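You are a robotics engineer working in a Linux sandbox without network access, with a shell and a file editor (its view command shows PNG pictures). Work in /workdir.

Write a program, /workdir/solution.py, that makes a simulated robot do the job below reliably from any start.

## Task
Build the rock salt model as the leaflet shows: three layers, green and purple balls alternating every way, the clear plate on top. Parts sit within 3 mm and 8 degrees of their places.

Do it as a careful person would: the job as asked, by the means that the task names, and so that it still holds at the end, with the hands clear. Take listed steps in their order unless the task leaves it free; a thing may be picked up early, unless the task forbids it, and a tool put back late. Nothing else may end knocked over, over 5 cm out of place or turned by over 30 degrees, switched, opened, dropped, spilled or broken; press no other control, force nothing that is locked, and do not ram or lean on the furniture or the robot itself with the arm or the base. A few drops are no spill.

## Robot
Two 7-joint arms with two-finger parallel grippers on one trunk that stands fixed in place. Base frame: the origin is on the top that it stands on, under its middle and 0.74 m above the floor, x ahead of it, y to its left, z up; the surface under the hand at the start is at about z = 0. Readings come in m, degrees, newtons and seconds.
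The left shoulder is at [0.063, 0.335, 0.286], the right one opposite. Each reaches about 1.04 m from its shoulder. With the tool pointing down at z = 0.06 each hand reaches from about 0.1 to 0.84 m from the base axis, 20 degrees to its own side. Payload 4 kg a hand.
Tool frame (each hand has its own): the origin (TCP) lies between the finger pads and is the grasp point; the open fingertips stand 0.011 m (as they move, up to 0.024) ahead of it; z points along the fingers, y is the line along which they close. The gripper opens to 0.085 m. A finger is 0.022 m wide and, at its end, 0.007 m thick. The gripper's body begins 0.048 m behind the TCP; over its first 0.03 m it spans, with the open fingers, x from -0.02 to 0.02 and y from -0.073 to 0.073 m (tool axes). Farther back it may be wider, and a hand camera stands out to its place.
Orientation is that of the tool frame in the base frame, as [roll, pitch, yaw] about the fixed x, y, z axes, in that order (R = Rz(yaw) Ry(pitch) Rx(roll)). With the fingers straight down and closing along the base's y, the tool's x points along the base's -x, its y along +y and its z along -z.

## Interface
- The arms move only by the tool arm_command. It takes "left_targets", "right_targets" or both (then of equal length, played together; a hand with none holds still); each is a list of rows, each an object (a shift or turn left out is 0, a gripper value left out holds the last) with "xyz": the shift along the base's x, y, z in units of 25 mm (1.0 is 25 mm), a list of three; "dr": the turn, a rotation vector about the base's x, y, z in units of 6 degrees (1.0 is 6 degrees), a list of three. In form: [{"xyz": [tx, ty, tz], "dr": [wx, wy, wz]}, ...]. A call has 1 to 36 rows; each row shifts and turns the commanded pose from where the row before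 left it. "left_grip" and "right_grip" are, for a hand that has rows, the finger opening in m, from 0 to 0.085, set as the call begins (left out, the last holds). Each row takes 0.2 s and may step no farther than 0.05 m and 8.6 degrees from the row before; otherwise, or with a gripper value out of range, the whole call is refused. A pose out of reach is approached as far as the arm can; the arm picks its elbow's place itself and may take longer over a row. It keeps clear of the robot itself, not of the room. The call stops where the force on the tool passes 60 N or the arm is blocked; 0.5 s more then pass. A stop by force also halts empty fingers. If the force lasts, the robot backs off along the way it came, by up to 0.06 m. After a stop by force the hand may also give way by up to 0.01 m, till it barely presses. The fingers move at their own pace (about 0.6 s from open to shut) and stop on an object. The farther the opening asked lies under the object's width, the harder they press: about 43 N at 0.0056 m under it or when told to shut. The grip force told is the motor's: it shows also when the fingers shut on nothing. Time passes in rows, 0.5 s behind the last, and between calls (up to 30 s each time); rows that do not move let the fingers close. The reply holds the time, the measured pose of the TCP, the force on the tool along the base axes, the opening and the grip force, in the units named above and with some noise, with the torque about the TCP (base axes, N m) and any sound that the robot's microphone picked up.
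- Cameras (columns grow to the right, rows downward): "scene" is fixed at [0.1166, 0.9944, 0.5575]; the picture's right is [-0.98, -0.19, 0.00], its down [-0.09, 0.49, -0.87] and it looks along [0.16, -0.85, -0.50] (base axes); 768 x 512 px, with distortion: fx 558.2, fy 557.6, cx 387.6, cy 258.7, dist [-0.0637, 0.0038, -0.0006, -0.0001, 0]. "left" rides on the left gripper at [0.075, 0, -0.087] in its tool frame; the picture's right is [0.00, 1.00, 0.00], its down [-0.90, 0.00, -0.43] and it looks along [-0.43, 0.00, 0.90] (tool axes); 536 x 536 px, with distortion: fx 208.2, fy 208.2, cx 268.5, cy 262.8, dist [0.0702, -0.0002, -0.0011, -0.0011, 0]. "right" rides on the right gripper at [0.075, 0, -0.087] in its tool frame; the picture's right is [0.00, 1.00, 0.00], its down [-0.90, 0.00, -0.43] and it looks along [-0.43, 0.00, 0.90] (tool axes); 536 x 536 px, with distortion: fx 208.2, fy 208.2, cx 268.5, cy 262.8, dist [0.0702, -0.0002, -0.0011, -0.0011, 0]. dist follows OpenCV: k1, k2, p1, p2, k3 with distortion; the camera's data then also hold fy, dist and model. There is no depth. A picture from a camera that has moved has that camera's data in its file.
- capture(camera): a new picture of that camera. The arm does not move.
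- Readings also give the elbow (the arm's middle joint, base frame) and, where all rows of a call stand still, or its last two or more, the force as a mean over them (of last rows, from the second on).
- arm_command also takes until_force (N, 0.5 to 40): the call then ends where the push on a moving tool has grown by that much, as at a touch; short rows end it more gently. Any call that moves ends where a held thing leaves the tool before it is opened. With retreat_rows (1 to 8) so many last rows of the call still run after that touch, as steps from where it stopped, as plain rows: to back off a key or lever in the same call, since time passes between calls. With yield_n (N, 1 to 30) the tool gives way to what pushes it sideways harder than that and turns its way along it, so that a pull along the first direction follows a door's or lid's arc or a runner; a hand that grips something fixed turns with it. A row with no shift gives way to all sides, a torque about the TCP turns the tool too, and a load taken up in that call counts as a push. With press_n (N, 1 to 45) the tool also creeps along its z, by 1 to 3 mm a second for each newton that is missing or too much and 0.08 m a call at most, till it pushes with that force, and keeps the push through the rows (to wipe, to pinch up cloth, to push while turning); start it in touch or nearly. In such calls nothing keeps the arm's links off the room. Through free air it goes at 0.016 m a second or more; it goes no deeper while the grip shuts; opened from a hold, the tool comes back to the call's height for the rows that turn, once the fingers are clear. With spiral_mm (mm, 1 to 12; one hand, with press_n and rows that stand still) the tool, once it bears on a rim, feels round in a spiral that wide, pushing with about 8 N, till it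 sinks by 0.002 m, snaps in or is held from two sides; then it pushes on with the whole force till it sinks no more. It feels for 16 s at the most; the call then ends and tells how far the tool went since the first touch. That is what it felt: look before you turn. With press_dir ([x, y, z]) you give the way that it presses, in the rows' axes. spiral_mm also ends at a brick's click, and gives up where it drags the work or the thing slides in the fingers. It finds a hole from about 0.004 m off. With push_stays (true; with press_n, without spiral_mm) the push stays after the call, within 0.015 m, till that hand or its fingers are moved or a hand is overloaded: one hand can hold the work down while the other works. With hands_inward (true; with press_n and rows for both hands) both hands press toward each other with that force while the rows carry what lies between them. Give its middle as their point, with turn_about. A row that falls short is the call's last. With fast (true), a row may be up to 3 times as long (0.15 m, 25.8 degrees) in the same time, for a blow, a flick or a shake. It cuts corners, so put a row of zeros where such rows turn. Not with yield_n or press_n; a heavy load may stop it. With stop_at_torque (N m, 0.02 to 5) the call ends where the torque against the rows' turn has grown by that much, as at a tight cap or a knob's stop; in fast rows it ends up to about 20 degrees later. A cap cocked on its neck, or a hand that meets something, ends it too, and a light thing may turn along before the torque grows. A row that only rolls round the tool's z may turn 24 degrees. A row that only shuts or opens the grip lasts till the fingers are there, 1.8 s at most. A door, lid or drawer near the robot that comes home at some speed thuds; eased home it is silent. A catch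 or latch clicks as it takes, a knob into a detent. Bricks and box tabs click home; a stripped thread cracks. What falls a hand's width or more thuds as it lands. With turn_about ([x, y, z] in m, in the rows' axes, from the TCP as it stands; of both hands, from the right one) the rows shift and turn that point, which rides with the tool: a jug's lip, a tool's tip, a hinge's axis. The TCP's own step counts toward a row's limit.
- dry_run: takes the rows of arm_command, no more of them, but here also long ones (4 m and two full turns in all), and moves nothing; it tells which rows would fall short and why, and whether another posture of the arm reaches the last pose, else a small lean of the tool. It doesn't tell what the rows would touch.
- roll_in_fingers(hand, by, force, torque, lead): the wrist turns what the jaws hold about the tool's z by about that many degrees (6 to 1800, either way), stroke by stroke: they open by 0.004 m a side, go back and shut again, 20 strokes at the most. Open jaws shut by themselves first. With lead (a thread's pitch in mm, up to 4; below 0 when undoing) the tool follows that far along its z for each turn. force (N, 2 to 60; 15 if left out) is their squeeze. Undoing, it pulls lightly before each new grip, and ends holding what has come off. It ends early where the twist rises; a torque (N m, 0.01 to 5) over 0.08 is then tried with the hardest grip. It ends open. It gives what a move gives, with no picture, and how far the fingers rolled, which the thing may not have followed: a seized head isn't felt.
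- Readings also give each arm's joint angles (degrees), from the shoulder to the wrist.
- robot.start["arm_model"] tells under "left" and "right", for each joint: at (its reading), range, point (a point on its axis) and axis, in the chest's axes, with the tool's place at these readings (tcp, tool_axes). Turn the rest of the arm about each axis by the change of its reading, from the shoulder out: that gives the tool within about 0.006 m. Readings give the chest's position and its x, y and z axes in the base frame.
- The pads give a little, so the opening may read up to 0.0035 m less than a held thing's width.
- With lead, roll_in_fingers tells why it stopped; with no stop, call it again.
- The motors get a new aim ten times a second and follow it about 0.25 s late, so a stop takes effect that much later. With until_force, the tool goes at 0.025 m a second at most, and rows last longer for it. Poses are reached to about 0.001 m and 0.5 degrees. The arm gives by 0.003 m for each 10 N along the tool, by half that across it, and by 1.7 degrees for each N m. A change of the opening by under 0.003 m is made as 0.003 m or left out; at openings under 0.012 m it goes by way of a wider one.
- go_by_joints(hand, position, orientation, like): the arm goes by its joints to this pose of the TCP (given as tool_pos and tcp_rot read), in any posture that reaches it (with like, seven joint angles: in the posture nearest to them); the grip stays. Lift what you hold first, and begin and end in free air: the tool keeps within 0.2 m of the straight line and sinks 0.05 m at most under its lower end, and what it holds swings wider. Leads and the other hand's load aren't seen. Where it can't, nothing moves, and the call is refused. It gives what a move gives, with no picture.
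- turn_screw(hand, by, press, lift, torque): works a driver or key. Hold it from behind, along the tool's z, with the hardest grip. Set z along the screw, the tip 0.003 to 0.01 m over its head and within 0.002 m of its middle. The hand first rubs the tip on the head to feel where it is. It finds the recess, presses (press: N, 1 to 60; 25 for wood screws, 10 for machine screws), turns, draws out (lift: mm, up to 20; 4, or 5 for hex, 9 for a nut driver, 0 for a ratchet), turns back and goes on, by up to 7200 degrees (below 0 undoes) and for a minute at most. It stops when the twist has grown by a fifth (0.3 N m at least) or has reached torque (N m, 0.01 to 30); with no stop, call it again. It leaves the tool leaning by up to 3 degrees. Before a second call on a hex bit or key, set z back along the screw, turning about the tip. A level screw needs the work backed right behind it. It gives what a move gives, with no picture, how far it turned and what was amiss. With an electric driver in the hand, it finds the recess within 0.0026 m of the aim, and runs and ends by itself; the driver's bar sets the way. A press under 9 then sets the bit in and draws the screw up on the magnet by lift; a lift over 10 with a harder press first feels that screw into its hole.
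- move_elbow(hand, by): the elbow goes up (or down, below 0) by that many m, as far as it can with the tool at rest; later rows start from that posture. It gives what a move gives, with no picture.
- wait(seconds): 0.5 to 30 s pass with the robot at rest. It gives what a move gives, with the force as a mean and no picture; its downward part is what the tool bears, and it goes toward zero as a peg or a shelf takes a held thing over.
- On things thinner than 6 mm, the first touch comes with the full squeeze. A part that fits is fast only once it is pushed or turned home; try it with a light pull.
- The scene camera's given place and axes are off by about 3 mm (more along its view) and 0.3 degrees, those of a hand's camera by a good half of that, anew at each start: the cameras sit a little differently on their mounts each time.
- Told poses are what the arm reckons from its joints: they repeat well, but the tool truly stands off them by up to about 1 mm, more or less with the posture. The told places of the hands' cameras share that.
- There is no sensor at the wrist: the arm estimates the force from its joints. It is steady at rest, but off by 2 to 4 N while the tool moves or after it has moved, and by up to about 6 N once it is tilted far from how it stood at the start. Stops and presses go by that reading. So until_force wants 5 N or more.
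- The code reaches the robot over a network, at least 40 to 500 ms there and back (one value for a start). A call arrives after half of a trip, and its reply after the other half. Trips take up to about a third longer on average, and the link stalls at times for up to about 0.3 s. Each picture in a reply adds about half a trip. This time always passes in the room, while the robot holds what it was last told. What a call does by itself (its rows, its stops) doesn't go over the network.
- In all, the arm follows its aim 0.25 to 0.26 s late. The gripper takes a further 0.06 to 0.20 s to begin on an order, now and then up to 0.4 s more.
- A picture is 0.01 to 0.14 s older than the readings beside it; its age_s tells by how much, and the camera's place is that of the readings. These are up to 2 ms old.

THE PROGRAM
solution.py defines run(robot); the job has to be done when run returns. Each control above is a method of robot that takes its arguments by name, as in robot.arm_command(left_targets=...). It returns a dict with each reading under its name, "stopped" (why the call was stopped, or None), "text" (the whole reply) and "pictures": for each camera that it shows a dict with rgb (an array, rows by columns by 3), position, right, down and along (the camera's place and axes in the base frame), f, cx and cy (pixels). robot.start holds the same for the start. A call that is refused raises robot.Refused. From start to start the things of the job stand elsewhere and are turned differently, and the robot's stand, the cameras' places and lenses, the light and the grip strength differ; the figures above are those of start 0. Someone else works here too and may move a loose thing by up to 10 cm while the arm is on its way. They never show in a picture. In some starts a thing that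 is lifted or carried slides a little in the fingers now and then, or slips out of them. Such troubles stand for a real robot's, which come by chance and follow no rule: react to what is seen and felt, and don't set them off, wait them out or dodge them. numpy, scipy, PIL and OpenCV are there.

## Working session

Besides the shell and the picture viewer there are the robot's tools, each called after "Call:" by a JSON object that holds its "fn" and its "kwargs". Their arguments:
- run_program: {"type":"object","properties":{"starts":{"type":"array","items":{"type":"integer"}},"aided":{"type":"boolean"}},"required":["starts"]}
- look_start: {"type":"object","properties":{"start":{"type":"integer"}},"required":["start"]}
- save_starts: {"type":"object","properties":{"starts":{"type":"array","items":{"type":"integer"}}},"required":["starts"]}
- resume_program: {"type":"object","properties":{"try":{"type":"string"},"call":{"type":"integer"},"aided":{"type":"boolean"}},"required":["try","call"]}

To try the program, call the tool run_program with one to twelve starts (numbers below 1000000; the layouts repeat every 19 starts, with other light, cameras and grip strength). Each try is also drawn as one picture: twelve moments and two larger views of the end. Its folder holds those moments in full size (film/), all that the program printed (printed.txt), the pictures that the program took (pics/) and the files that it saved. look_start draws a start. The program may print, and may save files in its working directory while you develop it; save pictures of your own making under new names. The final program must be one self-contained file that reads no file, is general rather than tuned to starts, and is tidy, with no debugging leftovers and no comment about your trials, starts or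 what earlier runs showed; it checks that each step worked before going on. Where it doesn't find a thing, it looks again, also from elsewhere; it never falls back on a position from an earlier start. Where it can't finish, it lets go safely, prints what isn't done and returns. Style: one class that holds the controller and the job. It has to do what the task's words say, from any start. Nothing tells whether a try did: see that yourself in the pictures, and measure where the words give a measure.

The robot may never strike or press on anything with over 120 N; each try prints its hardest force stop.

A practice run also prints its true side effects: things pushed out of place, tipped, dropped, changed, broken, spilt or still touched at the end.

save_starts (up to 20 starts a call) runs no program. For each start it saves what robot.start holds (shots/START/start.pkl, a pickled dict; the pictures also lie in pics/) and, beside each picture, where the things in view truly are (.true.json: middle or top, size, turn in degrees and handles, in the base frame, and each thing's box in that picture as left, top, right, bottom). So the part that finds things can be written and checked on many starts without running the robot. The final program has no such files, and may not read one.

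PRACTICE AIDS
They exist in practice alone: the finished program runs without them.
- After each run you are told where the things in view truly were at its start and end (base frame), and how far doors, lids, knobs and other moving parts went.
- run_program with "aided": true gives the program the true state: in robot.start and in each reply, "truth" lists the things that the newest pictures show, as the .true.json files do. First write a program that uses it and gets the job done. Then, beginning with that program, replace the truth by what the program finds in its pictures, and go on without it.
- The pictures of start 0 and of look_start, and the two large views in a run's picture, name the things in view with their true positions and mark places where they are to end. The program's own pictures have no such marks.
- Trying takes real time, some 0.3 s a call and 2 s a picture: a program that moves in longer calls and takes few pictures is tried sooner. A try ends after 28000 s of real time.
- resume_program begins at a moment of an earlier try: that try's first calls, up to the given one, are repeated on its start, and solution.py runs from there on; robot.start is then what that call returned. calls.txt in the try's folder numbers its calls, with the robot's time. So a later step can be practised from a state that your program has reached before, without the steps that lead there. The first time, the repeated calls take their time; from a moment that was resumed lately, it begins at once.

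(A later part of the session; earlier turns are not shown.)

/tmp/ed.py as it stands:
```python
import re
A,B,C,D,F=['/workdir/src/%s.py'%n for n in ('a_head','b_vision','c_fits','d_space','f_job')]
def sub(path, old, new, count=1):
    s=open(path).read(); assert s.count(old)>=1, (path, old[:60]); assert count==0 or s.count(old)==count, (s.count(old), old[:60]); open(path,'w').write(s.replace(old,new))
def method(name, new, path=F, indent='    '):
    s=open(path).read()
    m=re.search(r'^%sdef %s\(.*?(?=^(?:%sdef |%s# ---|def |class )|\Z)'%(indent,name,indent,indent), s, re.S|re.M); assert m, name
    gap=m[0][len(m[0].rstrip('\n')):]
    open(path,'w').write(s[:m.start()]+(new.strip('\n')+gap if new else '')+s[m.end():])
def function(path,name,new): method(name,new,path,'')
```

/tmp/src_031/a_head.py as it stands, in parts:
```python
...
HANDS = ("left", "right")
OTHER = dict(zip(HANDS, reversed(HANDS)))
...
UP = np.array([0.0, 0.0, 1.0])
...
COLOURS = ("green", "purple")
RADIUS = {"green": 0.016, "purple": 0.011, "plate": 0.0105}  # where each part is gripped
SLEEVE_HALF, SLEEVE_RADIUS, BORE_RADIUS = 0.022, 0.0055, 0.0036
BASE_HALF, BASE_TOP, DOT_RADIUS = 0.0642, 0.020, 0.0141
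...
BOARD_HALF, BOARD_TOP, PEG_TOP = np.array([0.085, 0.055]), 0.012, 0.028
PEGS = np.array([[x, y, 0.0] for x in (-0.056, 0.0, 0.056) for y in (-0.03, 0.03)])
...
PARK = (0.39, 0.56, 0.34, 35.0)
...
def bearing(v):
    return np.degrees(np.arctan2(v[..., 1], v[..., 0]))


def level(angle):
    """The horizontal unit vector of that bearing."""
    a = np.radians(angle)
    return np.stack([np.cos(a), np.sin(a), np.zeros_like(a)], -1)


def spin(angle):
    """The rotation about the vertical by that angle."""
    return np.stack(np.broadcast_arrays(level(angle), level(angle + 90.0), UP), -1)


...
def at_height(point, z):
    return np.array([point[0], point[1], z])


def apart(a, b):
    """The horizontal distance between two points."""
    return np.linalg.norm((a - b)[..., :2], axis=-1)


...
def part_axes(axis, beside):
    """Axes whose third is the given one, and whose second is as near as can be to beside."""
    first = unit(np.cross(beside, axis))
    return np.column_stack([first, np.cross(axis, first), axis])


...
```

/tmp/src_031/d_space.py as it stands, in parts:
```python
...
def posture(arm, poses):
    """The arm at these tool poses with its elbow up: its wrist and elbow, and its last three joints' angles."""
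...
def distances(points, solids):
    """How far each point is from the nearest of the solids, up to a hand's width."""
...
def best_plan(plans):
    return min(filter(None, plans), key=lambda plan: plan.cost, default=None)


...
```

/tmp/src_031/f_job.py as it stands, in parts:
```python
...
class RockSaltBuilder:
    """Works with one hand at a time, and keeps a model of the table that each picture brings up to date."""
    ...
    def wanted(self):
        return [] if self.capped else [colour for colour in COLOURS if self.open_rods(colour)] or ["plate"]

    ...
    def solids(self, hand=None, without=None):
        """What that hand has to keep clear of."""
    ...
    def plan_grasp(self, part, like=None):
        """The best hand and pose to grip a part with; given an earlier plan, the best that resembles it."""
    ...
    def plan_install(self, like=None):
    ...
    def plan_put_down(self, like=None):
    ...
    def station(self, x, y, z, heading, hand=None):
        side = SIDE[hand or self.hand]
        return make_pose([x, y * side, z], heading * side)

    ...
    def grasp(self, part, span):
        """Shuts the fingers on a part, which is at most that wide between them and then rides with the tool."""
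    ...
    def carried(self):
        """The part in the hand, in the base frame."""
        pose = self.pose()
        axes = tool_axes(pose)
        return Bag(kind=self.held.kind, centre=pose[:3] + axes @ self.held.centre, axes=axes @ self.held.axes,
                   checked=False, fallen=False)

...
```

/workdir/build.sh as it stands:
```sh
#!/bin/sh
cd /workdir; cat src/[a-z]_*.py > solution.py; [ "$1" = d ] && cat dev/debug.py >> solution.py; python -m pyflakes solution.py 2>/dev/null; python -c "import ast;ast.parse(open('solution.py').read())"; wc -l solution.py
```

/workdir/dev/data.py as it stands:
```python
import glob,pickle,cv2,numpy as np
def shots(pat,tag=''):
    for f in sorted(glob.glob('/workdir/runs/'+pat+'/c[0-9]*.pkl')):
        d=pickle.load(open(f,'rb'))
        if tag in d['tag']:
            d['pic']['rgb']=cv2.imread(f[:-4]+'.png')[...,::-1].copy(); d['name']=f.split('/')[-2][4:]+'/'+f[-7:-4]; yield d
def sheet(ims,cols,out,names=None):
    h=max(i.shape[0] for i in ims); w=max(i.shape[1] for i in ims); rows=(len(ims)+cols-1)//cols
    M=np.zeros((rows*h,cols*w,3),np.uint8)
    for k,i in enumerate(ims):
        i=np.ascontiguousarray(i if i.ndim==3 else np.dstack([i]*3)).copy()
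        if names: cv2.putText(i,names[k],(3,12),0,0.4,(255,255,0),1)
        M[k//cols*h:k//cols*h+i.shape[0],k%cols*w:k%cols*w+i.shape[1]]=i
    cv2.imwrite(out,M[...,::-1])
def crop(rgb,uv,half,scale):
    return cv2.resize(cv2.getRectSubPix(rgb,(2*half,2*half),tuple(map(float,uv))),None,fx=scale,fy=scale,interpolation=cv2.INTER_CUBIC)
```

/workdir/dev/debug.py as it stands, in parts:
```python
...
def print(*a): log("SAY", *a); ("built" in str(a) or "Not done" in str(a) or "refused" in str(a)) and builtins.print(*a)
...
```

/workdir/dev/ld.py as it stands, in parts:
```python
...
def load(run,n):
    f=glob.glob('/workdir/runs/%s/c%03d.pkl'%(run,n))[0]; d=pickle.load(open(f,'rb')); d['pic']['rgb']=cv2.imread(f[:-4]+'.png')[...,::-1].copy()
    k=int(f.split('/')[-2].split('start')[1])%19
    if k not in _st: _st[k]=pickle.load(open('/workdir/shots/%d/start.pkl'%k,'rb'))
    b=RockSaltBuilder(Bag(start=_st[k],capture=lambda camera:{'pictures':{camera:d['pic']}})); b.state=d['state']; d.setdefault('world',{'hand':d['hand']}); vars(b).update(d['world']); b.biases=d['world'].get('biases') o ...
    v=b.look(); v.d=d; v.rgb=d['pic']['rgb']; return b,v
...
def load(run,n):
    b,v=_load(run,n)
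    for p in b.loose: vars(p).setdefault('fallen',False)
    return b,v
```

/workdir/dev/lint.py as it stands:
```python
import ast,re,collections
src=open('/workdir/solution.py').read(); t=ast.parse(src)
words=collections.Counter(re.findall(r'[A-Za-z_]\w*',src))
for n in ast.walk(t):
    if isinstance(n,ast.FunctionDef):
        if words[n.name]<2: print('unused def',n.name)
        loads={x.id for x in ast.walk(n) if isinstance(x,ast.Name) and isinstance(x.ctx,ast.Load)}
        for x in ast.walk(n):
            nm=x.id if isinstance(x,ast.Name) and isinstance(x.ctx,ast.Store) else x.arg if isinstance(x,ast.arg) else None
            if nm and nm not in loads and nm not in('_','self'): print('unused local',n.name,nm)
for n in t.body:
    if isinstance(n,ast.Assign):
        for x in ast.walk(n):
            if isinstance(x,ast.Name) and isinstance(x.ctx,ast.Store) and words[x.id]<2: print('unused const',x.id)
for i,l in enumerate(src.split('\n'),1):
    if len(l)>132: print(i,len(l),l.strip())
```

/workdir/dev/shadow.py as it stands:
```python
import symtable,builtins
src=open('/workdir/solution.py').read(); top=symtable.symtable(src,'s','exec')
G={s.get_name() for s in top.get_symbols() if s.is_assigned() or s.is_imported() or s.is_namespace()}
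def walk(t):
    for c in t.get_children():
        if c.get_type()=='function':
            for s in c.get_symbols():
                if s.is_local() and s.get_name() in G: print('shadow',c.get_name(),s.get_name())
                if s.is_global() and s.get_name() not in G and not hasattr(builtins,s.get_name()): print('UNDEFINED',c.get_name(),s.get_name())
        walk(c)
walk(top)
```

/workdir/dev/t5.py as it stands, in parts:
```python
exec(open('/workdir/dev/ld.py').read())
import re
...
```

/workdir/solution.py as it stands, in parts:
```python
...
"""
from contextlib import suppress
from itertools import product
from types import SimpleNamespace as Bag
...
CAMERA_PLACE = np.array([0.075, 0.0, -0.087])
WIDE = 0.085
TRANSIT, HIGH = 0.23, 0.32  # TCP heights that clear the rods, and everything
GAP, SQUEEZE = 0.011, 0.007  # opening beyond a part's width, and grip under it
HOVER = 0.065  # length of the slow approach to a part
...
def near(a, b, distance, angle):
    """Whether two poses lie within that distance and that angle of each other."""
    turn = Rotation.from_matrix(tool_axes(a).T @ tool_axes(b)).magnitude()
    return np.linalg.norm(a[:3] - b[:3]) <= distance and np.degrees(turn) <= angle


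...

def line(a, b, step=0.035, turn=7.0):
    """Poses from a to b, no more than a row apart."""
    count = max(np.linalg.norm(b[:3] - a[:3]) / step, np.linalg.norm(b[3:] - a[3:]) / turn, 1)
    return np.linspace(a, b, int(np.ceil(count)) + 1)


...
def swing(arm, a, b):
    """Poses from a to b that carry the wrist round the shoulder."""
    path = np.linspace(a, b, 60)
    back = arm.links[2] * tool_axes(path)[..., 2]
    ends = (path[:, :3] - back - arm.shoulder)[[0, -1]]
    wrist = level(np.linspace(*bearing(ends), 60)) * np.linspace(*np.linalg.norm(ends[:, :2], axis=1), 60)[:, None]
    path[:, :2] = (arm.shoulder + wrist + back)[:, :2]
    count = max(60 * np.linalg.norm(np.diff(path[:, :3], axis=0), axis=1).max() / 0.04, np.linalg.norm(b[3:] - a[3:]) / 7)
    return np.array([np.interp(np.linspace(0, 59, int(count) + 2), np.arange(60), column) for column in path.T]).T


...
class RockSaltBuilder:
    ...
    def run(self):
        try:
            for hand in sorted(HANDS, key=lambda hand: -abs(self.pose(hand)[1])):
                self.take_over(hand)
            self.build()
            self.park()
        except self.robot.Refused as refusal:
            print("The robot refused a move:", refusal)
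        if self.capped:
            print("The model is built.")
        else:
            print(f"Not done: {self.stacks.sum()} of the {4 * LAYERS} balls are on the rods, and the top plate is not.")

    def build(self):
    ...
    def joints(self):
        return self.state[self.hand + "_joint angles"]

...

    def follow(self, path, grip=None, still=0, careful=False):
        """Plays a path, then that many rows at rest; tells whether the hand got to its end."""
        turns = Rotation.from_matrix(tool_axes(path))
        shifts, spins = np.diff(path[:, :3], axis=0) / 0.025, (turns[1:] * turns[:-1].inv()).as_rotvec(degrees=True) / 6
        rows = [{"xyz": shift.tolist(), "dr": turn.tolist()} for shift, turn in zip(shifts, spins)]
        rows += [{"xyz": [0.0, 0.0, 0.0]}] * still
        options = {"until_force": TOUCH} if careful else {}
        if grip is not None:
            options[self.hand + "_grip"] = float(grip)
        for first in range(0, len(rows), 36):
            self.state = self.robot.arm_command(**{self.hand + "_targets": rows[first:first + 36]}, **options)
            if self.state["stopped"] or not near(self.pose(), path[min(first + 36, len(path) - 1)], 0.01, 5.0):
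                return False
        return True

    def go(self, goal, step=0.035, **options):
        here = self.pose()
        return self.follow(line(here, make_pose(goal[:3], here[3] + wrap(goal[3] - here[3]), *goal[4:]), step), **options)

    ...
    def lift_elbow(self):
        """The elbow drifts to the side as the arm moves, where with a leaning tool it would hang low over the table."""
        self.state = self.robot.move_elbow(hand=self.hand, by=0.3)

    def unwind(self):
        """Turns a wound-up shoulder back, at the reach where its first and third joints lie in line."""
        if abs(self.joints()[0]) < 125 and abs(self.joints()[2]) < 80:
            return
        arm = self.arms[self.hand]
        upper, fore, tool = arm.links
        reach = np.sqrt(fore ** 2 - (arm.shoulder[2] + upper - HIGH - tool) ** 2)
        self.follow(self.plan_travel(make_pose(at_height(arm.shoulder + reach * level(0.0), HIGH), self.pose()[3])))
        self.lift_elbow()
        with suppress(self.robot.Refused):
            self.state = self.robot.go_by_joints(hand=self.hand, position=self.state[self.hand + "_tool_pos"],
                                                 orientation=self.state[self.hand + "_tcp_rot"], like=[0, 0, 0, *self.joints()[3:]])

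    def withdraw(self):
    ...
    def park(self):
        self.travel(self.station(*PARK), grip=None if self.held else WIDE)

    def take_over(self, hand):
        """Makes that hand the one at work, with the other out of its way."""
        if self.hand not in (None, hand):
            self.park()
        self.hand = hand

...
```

```bash
cd /workdir && cat > dev/lay.py <<'EOF'
exec(open('/workdir/dev/ld.py').read())
L={}
for d in sorted(glob.glob('/workdir/runs/03[013]_start*')):
    k=int(d.split('start')[1])%19
    if k in L: continue
    things=[]
    for n in range(1,7):
        for t in pickle.load(open('%s/c%03d.pkl'%(d,n),'rb'))['truth']:
            if not any(o['name']==t['name'] and np.linalg.norm(np.subtract(o['centre'],t['centre']))<0.01 for o in things): things.append(t)
    w=pickle.load(open('%s/c%03d.pkl'%(d,14),'rb'))['world']
    L[k]=dict(things=things,world=w)
pickle.dump(L,open('/tmp/layouts.pkl','wb'))
for k in sorted(L):
    w=L[k]['world']; b=RockSaltBuilder(Bag(start=pickle.load(open('/workdir/shots/%d/start.pkl'%k,'rb')))); vars(b).update(w)
    balls=[np.array(t['centre']) for t in L[k]['things'] if 'ball' in t['name']]; B=np.array(balls)
    pl=[np.array(t['centre']) for t in L[k]['things'] if 'plate' in t['name']][0]
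    D=apart(B[:,None],B[None])+np.eye(len(B))
    db=(np.abs((B-b.base.centre)@spin(b.base.yaw))[:,:2]-BASE_HALF).max(1).min()
    u=((B-b.leaflet.centre)@spin(b.leaflet.yaw)); m=np.abs(u[:,1])<0.25
    bo=sorted([x.centre for x in b.boards],key=lambda c:c[1])
    print(k,len(B),'base',b.base.centre[:2],'leaf-base',(b.leaflet.centre-b.base.centre)[:2],'%.0f'%b.leaflet.yaw,'boards',[(c-b.base.centre)[:2] for c in bo],'dmin %.3f dbase %.3f dleaf %.3f dplate %.3f'%(D.min(),db,-u[m,0].max(),apart(B,pl).min()),'off board %.2f'%np.min([apart(B,c) for c in bo],0).max(),'x',B[:,0].min(),B[:,0].max(),'pl',pl[:2],b.arms['left'].shoulder)
EOF
python dev/lay.py | sed 's/array//g'
```

```text
1 12 base [ 0.4  -0.08] leaf-base [ 0.11 -0.01] 4 boards [([-0.08, -0.22]), ([-0.06,  0.21])] dmin 0.042 dbase 0.052 dleaf 0.050 dplate 0.195 off board 0.22 x 0.246 0.453 pl [ 0.14 -0.46] [0.06 0.33 0.29]
2 12 base [ 0.45 -0.  ] leaf-base [ 0.14 -0.01] 0 boards [([-0.1 , -0.18]), ([-0.14,  0.27])] dmin 0.047 dbase 0.049 dleaf 0.123 dplate 0.131 off board 0.22 x 0.223 0.465 pl [ 0.4  -0.34] [0.06 0.33 0.29]
3 12 base [0.36 0.07] leaf-base [0.12 0.07] 7 boards [([-0.06, -0.23]), ([-0.06,  0.22])] dmin 0.040 dbase 0.052 dleaf 0.090 dplate 0.188 off board 0.25 x 0.169 0.394 pl [ 0.3  -0.38] [0.06 0.33 0.29]
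4 12 base [0.39 0.13] leaf-base [0.14 0.06] -8 boards [([-0.03, -0.19]), ([-0.06,  0.23])] dmin 0.047 dbase 0.067 dleaf 0.092 dplate 0.164 off board 0.21 x 0.226 0.456 pl [0.13 0.02] [0.06 0.33 0.29]
5 12 base [0.34 0.14] leaf-base [ 0.13 -0.05] 7 boards [([-0.1 , -0.17]), ([-0.09,  0.25])] dmin 0.074 dbase 0.055 dleaf 0.124 dplate 0.154 off board 0.23 x 0.136 0.361 pl [ 0.14 -0.19] [0.06 0.33 0.29]
6 12 base [0.27 0.17] leaf-base [0.19 0.09] -1 boards [([ 0.02, -0.21]), ([-0.04,  0.22])] dmin 0.044 dbase 0.042 dleaf 0.045 dplate 0.082 off board 0.24 x 0.196 0.422 pl [ 0.25 -0.19] [0.06 0.33 0.29]
7 12 base [0.25 0.18] leaf-base [ 0.19 -0.12] -9 boards [([ 0.03, -0.17]), ([0.  , 0.23])] dmin 0.053 dbase 0.026 dleaf 0.077 dplate 0.105 off board 0.29 x 0.146 0.361 pl [0.12 0.02] [0.06 0.33 0.29]
8 12 base [0.28 0.09] leaf-base [ 0.21 -0.04] 16 boards [([ 0.02, -0.2 ]), ([0.01, 0.21])] dmin 0.065 dbase 0.054 dleaf 0.095 dplate 0.097 off board 0.24 x 0.168 0.404 pl [ 0.28 -0.38] [0.06 0.33 0.29]
9 12 base [0.4  0.03] leaf-base [0.13 0.01] 11 boards [([-0.06, -0.21]), ([-0.06,  0.21])] dmin 0.055 dbase 0.051 dleaf 0.043 dplate 0.143 off board 0.20 x 0.221 0.462 pl [ 0.4  -0.36] [0.06 0.33 0.29]
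10 12 base [0.33 0.06] leaf-base [0.12 0.07] -1 boards [([-0.09, -0.19]), ([-0.08,  0.23])] dmin 0.048 dbase 0.052 dleaf 0.079 dplate 0.204 off board 0.25 x 0.122 0.373 pl [ 0.05 -0.19] [0.06 0.33 0.29]
11 12 base [0.33 0.17] leaf-base [0.23 0.  ] 4 boards [([ 0.02, -0.21]), ([0.01, 0.18])] dmin 0.051 dbase 0.050 dleaf 0.099 dplate 0.165 off board 0.23 x 0.217 0.469 pl [0.11 0.01] [0.06 0.33 0.29]
12 12 base [0.46 0.03] leaf-base [0.13 0.05] -3 boards [([-0.11, -0.21]), ([-0.12,  0.22])] dmin 0.044 dbase 0.106 dleaf 0.129 dplate 0.111 off board 0.22 x 0.223 0.46 pl [ 0.2  -0.33] [0.06 0.33 0.29]
13 12 base [0.29 0.01] leaf-base [ 0.24 -0.1 ] -3 boards [([ 0.01, -0.25]), ([0.01, 0.18])] dmin 0.048 dbase 0.029 dleaf 0.131 dplate 0.106 off board 0.19 x 0.166 0.398 pl [ 0.42 -0.38] [0.06 0.33 0.29]
14 12 base [0.29 0.05] leaf-base [0.17 0.04] -7 boards [([-0.05, -0.23]), ([-0.04,  0.19])] dmin 0.046 dbase 0.049 dleaf 0.122 dplate 0.079 off board 0.21 x 0.123 0.354 pl [ 0.36 -0.25] [0.06 0.33 0.29]
15 12 base [0.33 0.12] leaf-base [ 0.12 -0.11] 7 boards [([-0.09, -0.24]), ([-0.03,  0.22])] dmin 0.054 dbase 0.045 dleaf 0.096 dplate 0.083 off board 0.23 x 0.172 0.39 pl [ 0.35 -0.3 ] [0.06 0.33 0.29]
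16 12 base [ 0.38 -0.05] leaf-base [ 0.11 -0.12] -1 boards [([-0.04, -0.23]), ([-0.04,  0.19])] dmin 0.059 dbase 0.039 dleaf 0.064 dplate 0.228 off board 0.21 x 0.223 0.446 pl [ 0.15 -0.45] [0.06 0.33 0.29]
17 12 base [0.31 0.14] leaf-base [ 0.23 -0.09] -1 boards [([ 0.03, -0.24]), ([0.07, 0.19])] dmin 0.059 dbase 0.067 dleaf 0.089 dplate 0.100 off board 0.22 x 0.247 0.472 pl [ 0.47 -0.23] [0.06 0.33 0.29]
18 12 base [ 0.28 -0.06] leaf-base [ 0.2  -0.07] -2 boards [([ 0.01, -0.17]), ([0.02, 0.25])] dmin 0.050 dbase 0.046 dleaf 0.072 dplate 0.136 off board 0.23 x 0.165 0.411 pl [ 0.23 -0.48] [0.06 0.33 0.29]
```

```bash
cd /workdir && cat > dev/syn.py <<'EOF'
exec(open('/workdir/dev/ld.py').read())
ST=pickle.load(open('/workdir/shots/0/start.pkl','rb'))
class Sim(RockSaltBuilder):
    def pose(s,hand=None): return s.poses[hand or s.hand]
    def set_grip(s,w): pass
    def robot_capsules(s,hand):
        idle=OTHER[hand]; s.state={idle+'_elbow':posture(s.arms[idle],s.station(*PARK,idle)).elbow}; return super().robot_capsules(hand)
def make(seed):
    r=np.random.default_rng(seed); b=Sim(Bag(start=ST)); b.hand='left'; b.poses={h:b.station(*PARK,h) for h in HANDS}
    O=np.array([r.choice([0.245,0.295,0.345]),r.choice(np.arange(-0.12,0.19,0.05)),0]); U=r.uniform
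    while True:
        b.base=Bag(centre=O+[U(-0.045,0.115),U(-0.035,0.035),0],yaw=U(0,360) if r.random()<.3 else U(-25,25))
        b.leaflet=Bag(centre=O+[U(0.17,0.25),U(-0.12,0.1),0],yaw=U(-12,16))
        if b.leaflet.centre[0]-b.base.centre[0]>0.11 and distances(b.base.centre+level(b.base.yaw+45+90*np.arange(4))*0.092+0.02*UP,Bag(capsules=[],slabs=[],leaflet=b.leaflet)).min()>0.005: break
    b.boards=[Bag(centre=O+[0,s*0.21,0]+(r.random()<.5)*np.array([U(-.025,.04),U(-.02,.03),0]),yaw=90+(r.random()<.5)*r.normal()*12) for s in (-1,1)]
    def free(p,m):
        so=b.solids(); so.capsules=[c for c in so.capsules if c[2]>0.02]
        return distances(p[None]+0.005*UP,so)[0]>m
    while True:
        p=O+[U(-0.21,0.13),U(-0.44,-0.14),0]
        if free(p,0.055) and p[1]>-0.52: break
    b.loose=[Bag(kind='plate',centre=p,axes=spin(U(0,90)),checked=True,fallen=False)]
    for k in range(12):
        kind=COLOURS[k%2]
        while True:
            axes=np.eye(3)
            if r.random()<0.12:
                bo=b.boards[r.integers(2)]; p=bo.centre+spin(bo.yaw)@PEGS[r.integers(6)]; z=BOARD_TOP+SLEEVE_HALF
            else:
                p=O+[U(-0.125,0.13),U(-0.4,0.39),0]; z=SLEEVE_HALF
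                if not free(p,0.022) or distances(p[None],Bag(capsules=[],slabs=[],leaflet=b.leaflet))[0]<0.026: continue
                if r.random()<0.06: ax=level(U(0,360)); axes=part_axes(ax,level(bearing(ax)+90.0)); z=RADIUS[kind]
            if all(apart(p,o.centre)>(0.075 if o.kind=='plate' else 0.04) for o in b.loose): break
        b.loose.append(Bag(kind=kind,centre=at_height(p,z),axes=axes,checked=True,fallen=False))
    return b,O
def play(b):
    worst=[]
    for step in range(30):
        if b.capped: return 'ok',step,worst
        plan=best_plan(b.plan_grasp(p) for p in b.loose if p.kind in b.wanted())
        if not plan: return 'NO GRASP',step,[(p.kind,p.centre) for p in b.loose if p.kind in b.wanted()]
        if plan.cost>3.2: worst.append((plan.part.kind,plan.part.centre,round(float(plan.cost),1)))
        if plan.hand!=b.hand: b.poses[b.hand]=b.station(*PARK)
        b.hand=plan.hand; b.poses[b.hand]=plan.pose; b.grasp(plan.part,plan.span); i=b.plan_install()
        if i:
            b.poses[b.hand]=i.over
            if i.rod is None: b.capped=True
            else: b.stacks[i.rod]+=1
        else:
            d=b.plan_put_down()
            if not d: return 'NO PUT',step,(plan.part.kind,plan.part.centre,plan.pose)
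            b.poses[b.hand]=d.pose; b.loose.append(b.carried())
        b.held=None
    return 'LOOP',b.stacks,[(p.kind,p.centre) for p in b.loose if p.kind in b.wanted()]
if __name__=='__main__':
  for seed in range(int(sys.argv[1]),int(sys.argv[2])):
    b,O=make(seed); t=time.process_time(); res=play(b); print(seed,O[:2],'base',b.base.centre[:2],'leaf',b.leaflet.centre[:2],*res,'%.0fs'%(time.process_time()-t),flush=True)
EOF
export OMP_NUM_THREADS=1; (timeout 560 python dev/syn.py 0 200 > /tmp/s1.txt 2>&1 &); timeout 560 python dev/syn.py 200 400 > /tmp/s2.txt 2>&1; cat /tmp/s1.txt /tmp/s2.txt | wc -l; cat /tmp/s1.txt /tmp/s2.txt | grep -v "ok [0-9]* \[\]" | sed 's/array//g' | cut -c1-200
```

```text
85
0 [0.34 0.08] base [0.34 0.05] leaf [0.59 0.09] ok 14 [('purple', ([0.46, 0.44, 0.01]), 3.9)] 11s
1 [0.29 0.03] base [ 0.34 -0.  ] leaf [0.49 0.08] ok 15 [('green', ([ 0.22, -0.06,  0.02]), 3.2)] 10s
5 [0.34 0.13] base [0.43 0.13] leaf [0.55 0.1 ] ok 14 [('green', ([0.3 , 0.05, 0.02]), 3.3)] 10s
7 [0.34 0.08] base [0.44 0.1 ] leaf [ 0.58 -0.04] ok 20 [('purple', ([ 0.27, -0.03,  0.01]), 4.0), ('purple', ([0.31, 0.15, 0.01]), 3.9), ('purple', ([0.21, 0.21, 0.01]), 3.9), ('purple', ([0.21, 0.21
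8 [ 0.34 -0.02] base [ 0.32 -0.02] leaf [ 0.53 -0.1 ] ok 15 [('green', ([ 0.46, -0.27,  0.02]), 3.3)] 10s
10 [0.34 0.18] base [0.33 0.2 ] leaf [0.53 0.21] ok 14 [('green', ([0.42, 0.2 , 0.02]), 3.3)] 12s
11 [ 0.24 -0.12] base [ 0.28 -0.11] leaf [ 0.49 -0.22] ok 15 [('purple', ([ 0.14, -0.38,  0.01]), 4.8)] 22s
13 [0.34 0.18] base [0.44 0.2 ] leaf [0.59 0.2 ] ok 14 [('green', ([0.41, 0.56, 0.02]), 5.2)] 14s
18 [ 0.34 -0.02] base [ 0.41 -0.04] leaf [0.56 0.  ] ok 16 [('green', ([0.24, 0.16, 0.02]), 3.6)] 10s
19 [ 0.29 -0.02] base [ 0.4  -0.04] leaf [0.52 0.03] ok 17 [('green', ([ 0.3 , -0.04,  0.02]), 3.6)] 12s
30 [ 0.24 -0.07] base [ 0.27 -0.1 ] leaf [ 0.48 -0.12] ok 16 [('purple', ([ 0.35, -0.44,  0.01]), 3.8)] 12s
32 [ 0.34 -0.07] base [ 0.39 -0.08] leaf [0.59 0.02] ok 15 [('green', ([ 0.31, -0.  ,  0.02]), 3.3)] 10s
34 [ 0.24 -0.12] base [ 0.34 -0.14] leaf [ 0.48 -0.05] ok 17 [('green', ([0.19, 0.05, 0.02]), 3.8)] 15s
36 [ 0.29 -0.07] base [ 0.31 -0.04] leaf [ 0.51 -0.07] ok 15 [('purple', ([0.25, 0.31, 0.01]), 4.0)] 10s
37 [0.24 0.08] base [0.31 0.05] leaf [0.45 0.18] ok 16 [('purple', ([0.16, 0.22, 0.01]), 3.8), ('purple', ([ 0.31, -0.14,  0.01]), 3.7)] 11s
41 [0.29 0.18] base [0.37 0.15] leaf [0.49 0.17] ok 16 [('green', ([0.18, 0.48, 0.02]), 4.1)] 11s
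42 [0.24 0.13] base [0.27 0.16] leaf [0.49 0.18] ok 14 [('green', ([ 0.16, -0.11,  0.02]), 3.6)] 10s
201 [0.24 0.18] base [0.29 0.18] leaf [0.46 0.09] ok 18 [('green', ([0.37, 0.08, 0.02]), 3.3), ('purple', ([0.13, 0.54, 0.01]), 4.4)] 14s
204 [0.34 0.03] base [0.33 0.03] leaf [0.53 0.02] ok 16 [('purple', ([ 0.32, -0.07,  0.01]), 4.5)] 11s
207 [ 0.24 -0.07] base [ 0.28 -0.04] leaf [ 0.45 -0.  ] ok 16 [('green', ([ 0.16, -0.32,  0.02]), 3.3)] 14s
213 [0.24 0.08] base [0.31 0.07] leaf [0.48 0.15] ok 18 [('purple', ([0.13, 0.04, 0.01]), 4.0)] 24s
214 [ 0.24 -0.12] base [ 0.27 -0.15] leaf [ 0.48 -0.03] ok 17 [('purple', ([ 0.16, -0.2 ,  0.01]), 3.9), ('purple', ([0.36, 0.19, 0.01]), 3.9)] 14s
216 [0.34 0.18] base [0.42 0.17] leaf [0.59 0.18] ok 15 [('purple', ([ 0.47, -0.01,  0.01]), 3.7)] 10s
217 [0.34 0.18] base [0.42 0.2 ] leaf [0.59 0.21] ok 16 [('purple', ([ 0.3 , -0.15,  0.01]), 3.8), ('purple', ([0.3 , 0.26, 0.01]), 4.1)] 9s
218 [0.29 0.18] base [0.35 0.2 ] leaf [0.49 0.11] ok 17 [('purple', ([0.22, 0.3 , 0.01]), 5.9), ('purple', ([0.18, 0.18, 0.01]), 4.6)] 21s
223 [0.29 0.18] base [0.32 0.19] leaf [0.48 0.15] ok 15 [('purple', ([ 0.23, -0.16,  0.01]), 3.8)] 11s
224 [0.34 0.03] base [0.34 0.04] leaf [ 0.57 -0.03] ok 14 [('purple', ([ 0.24, -0.34,  0.01]), 3.9)] 9s
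227 [0.29 0.03] base [0.33 0.01] leaf [ 0.49 -0.08] ok 16 [('green', ([ 0.25, -0.05,  0.02]), 3.7)] 16s
228 [0.29 0.08] base [0.32 0.08] leaf [0.49 0.05] ok 16 [('green', ([ 0.28, -0.32,  0.02]), 3.4)] 13s
230 [ 0.29 -0.12] base [ 0.33 -0.09] leaf [ 0.54 -0.02] ok 20 [('green', ([0.28, 0.27, 0.02]), 3.3), ('green', ([0.23, 0.25, 0.02]), 3.3), ('purple', ([0.19, 0.17, 0.01]), 4.2)] 9s
231 [0.24 0.03] base [0.29 0.01] leaf [0.49 0.09] ok 18 [('purple', ([0.15, 0.14, 0.01]), 3.7)] 15s
232 [0.29 0.08] base [0.36 0.08] leaf [0.49 0.04] ok 17 [('purple', ([0.21, 0.08, 0.01]), 3.8), ('purple', ([ 0.2 , -0.09,  0.01]), 3.8)] 12s
233 [ 0.24 -0.12] base [ 0.29 -0.15] leaf [ 0.47 -0.24] ok 16 [('purple', ([ 0.18, -0.08,  0.01]), 3.8)] 15s
235 [0.34 0.03] base [ 0.31 -0.  ] leaf [0.54 0.09] ok 14 [('green', ([ 0.23, -0.29,  0.02]), 3.2)] 9s
236 [0.29 0.13] base [0.3  0.16] leaf [0.51 0.03] ok 17 [('purple', ([0.17, 0.15, 0.01]), 5.3), ('purple', ([0.42, 0.06, 0.01]), 3.9)] 16s
237 [0.34 0.03] base [0.31 0.01] leaf [ 0.52 -0.08] ok 14 [('purple', ([ 0.46, -0.17,  0.01]), 3.8)] 10s
238 [ 0.29 -0.02] base [0.39 0.01] leaf [0.52 0.  ] ok 17 [('green', ([0.17, 0.03, 0.02]), 3.3)] 16s
239 [ 0.34 -0.12] base [ 0.34 -0.11] leaf [ 0.54 -0.16] ok 14 [('green', ([0.41, 0.16, 0.02]), 3.2)] 10s
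240 [0.34 0.08] base [0.3  0.06] leaf [0.52 0.01] ok 14 [('purple', ([0.45, 0.07, 0.01]), 3.9)] 9s
```

```bash
cd /workdir && cat > /tmp/e2.py <<'EOF'
exec(open('/tmp/ed.py').read())
sub(A,'from contextlib import suppress\n','')
sub(A,'def line(a, b, step=0.035, turn=7.0):','def line(a, b, step=ROW_SHIFT):')
sub(A,'np.linalg.norm(b[3:] - a[3:]) / turn, 1)','np.linalg.norm(b[3:] - a[3:]) / ROW_TURN, 1)')
sub(A,'WIDE = 0.085\n','WIDE = 0.085\nROW_SHIFT, ROW_TURN = 0.035, 6.0  # the most that the tool moves in one row\n')
sub(D,'.max() / 0.04, np.linalg.norm(b[3:] - a[3:]) / 7)','.max() / ROW_SHIFT, np.linalg.norm(b[3:] - a[3:]) / ROW_TURN)')
sub(F,'def go(self, goal, step=0.035, **options):','def go(self, goal, step=ROW_SHIFT, **options):')
sub(F,'''        try:
            for hand in sorted(HANDS, key=lambda hand: -abs(self.pose(hand)[1])):
                self.take_over(hand)
            self.build()
            self.park()
        except self.robot.Refused as refusal:
            print("The robot refused a move:", refusal)
''','''        for hand in sorted(HANDS, key=lambda hand: -abs(self.pose(hand)[1])):
            self.take_over(hand)
        self.build()
        self.park()
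''')
sub(F,'''    def follow(self, path,''','''    def order(self, control, **arguments):
        """Gives the robot an order; tells whether it was neither refused nor stopped."""
        try:
            self.state = control(**arguments)
        except self.robot.Refused:
            return False
        return not self.state["stopped"]

    def follow(self, path,''')
sub(F,'''            self.state = self.robot.arm_command(**{self.hand + "_targets": rows[first:first + 36]}, **options)
            if self.state["stopped"] or not near(self.pose(), path[min(first + 36, len(path) - 1)], 0.01, 5.0):
''','''            played = self.order(self.robot.arm_command, **{self.hand + "_targets": rows[first:first + 36]}, **options)
            if not (played and near(self.pose(), path[min(first + 36, len(path) - 1)], 0.01, 5.0)):
''')
sub(F,'self.state = self.robot.move_elbow(hand=self.hand, by=0.3)','self.order(self.robot.move_elbow, hand=self.hand, by=0.3)')
sub(F,'''        with suppress(self.robot.Refused):
            self.state = self.robot.go_by_joints(hand=self.hand, position=self.state[self.hand + "_tool_pos"],
                                                 orientation=self.state[self.hand + "_tcp_rot"], like=[0, 0, 0, *self.joints()[3:]])
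''','''        self.order(self.robot.go_by_joints, hand=self.hand, position=self.state[self.hand + "_tool_pos"],
                   orientation=self.state[self.hand + "_tcp_rot"], like=[0, 0, 0, *self.joints()[3:]])
''')
EOF
python /tmp/e2.py && ./build.sh && python dev/lint.py; python dev/shadow.py | grep -v " [xy]$"; grep -n "line(" src/*.py | grep -v "outline(" ; awk 'length>130' solution.py | wc -l;  awk '{print length}' solution.py | sort -n | tail -1
```

```text
1662 solution.py
unused def __init__
856 134 count = max(60 * np.linalg.norm(np.diff(path[:, :3], axis=0), axis=1).max() / ROW_SHIFT, np.linalg.norm(b[3:] - a[3:]) / ROW_TURN)
src/a_head.py:181:def line(a, b, step=ROW_SHIFT):
src/f_job.py:323:                ascent = [line(here, a)[:-1]] if a[2] > here[2] else []
src/f_job.py:324:                descent = [line(b, end)[1:]] if b[2] > end[2] else []
src/f_job.py:325:                for middle in (line(a, b), swing(arm, a, b)):
src/f_job.py:590:        return self.follow(line(here, make_pose(goal[:3], here[3] + wrap(goal[3] - here[3]), *goal[4:]), step), **options)
4
134
```

```bash
cd /workdir && python - <<'EOF'
exec(open('/tmp/ed.py').read())
sub(D,'.max() / ROW_SHIFT, np.linalg.norm(b[3:] - a[3:]) / ROW_TURN)','.max() / 0.04, np.linalg.norm(b[3:] - a[3:]) / ROW_TURN)')
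sub(A,'ROW_SHIFT, ROW_TURN = 0.035, 6.0  # the most that the tool moves in one row','ROW_SHIFT, ROW_TURN = 0.035, 6.0  # how far the tool moves in one row')
EOF
./build.sh; python dev/lint.py; awk 'length>128 {print FNR": "$0}' solution.py; cp solution.py /tmp/solution_034.py; cp -r src /tmp/src_034
```

```text
1662 solution.py
unused def __init__
527:     plan = chart(views, BASE_TOP, lambda view: np.clip(view.tint["dark"], -0.5, 1.6) - 3 * np.clip(view.tint["wood"], 0, 0.3), area)
845:     return np.min([400 * (limb.span - 0.255), 400 * (0.73 - limb.span), 400 * (limb.out - 0.17), limb.bend - 18, 102 - limb.bend,
856:     count = max(60 * np.linalg.norm(np.diff(path[:, :3], axis=0), axis=1).max() / 0.04, np.linalg.norm(b[3:] - a[3:]) / ROW_TURN)
911:         return max(PLATE_HALF * np.abs(sides).sum() - PLATE_THICK * min(rise, 0), RADIUS[kind] * np.hypot(*sides) - KNOB_TOP * rise)
1238:                         0.5 * abs(wrap(turn - 45 - 90 * rod)) / 180) for rod in self.open_rods(kind) for turn in range(0, 360, 15)]
1247:         return None if best is None else Bag(kind=kind, rod=rods[best], turn=turns[best], pose=poses[best], over=routes[best, -1])
1395:                     self.loose = [part for part in self.loose if part.fallen or apart(rod_feet(base), part.centre).min() > 0.015]
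1574:             arrived = self.follow(self.plan_travel(goal, heights if self.leaflet and self.base else (HIGH,)), grip=grip, still=2)
```

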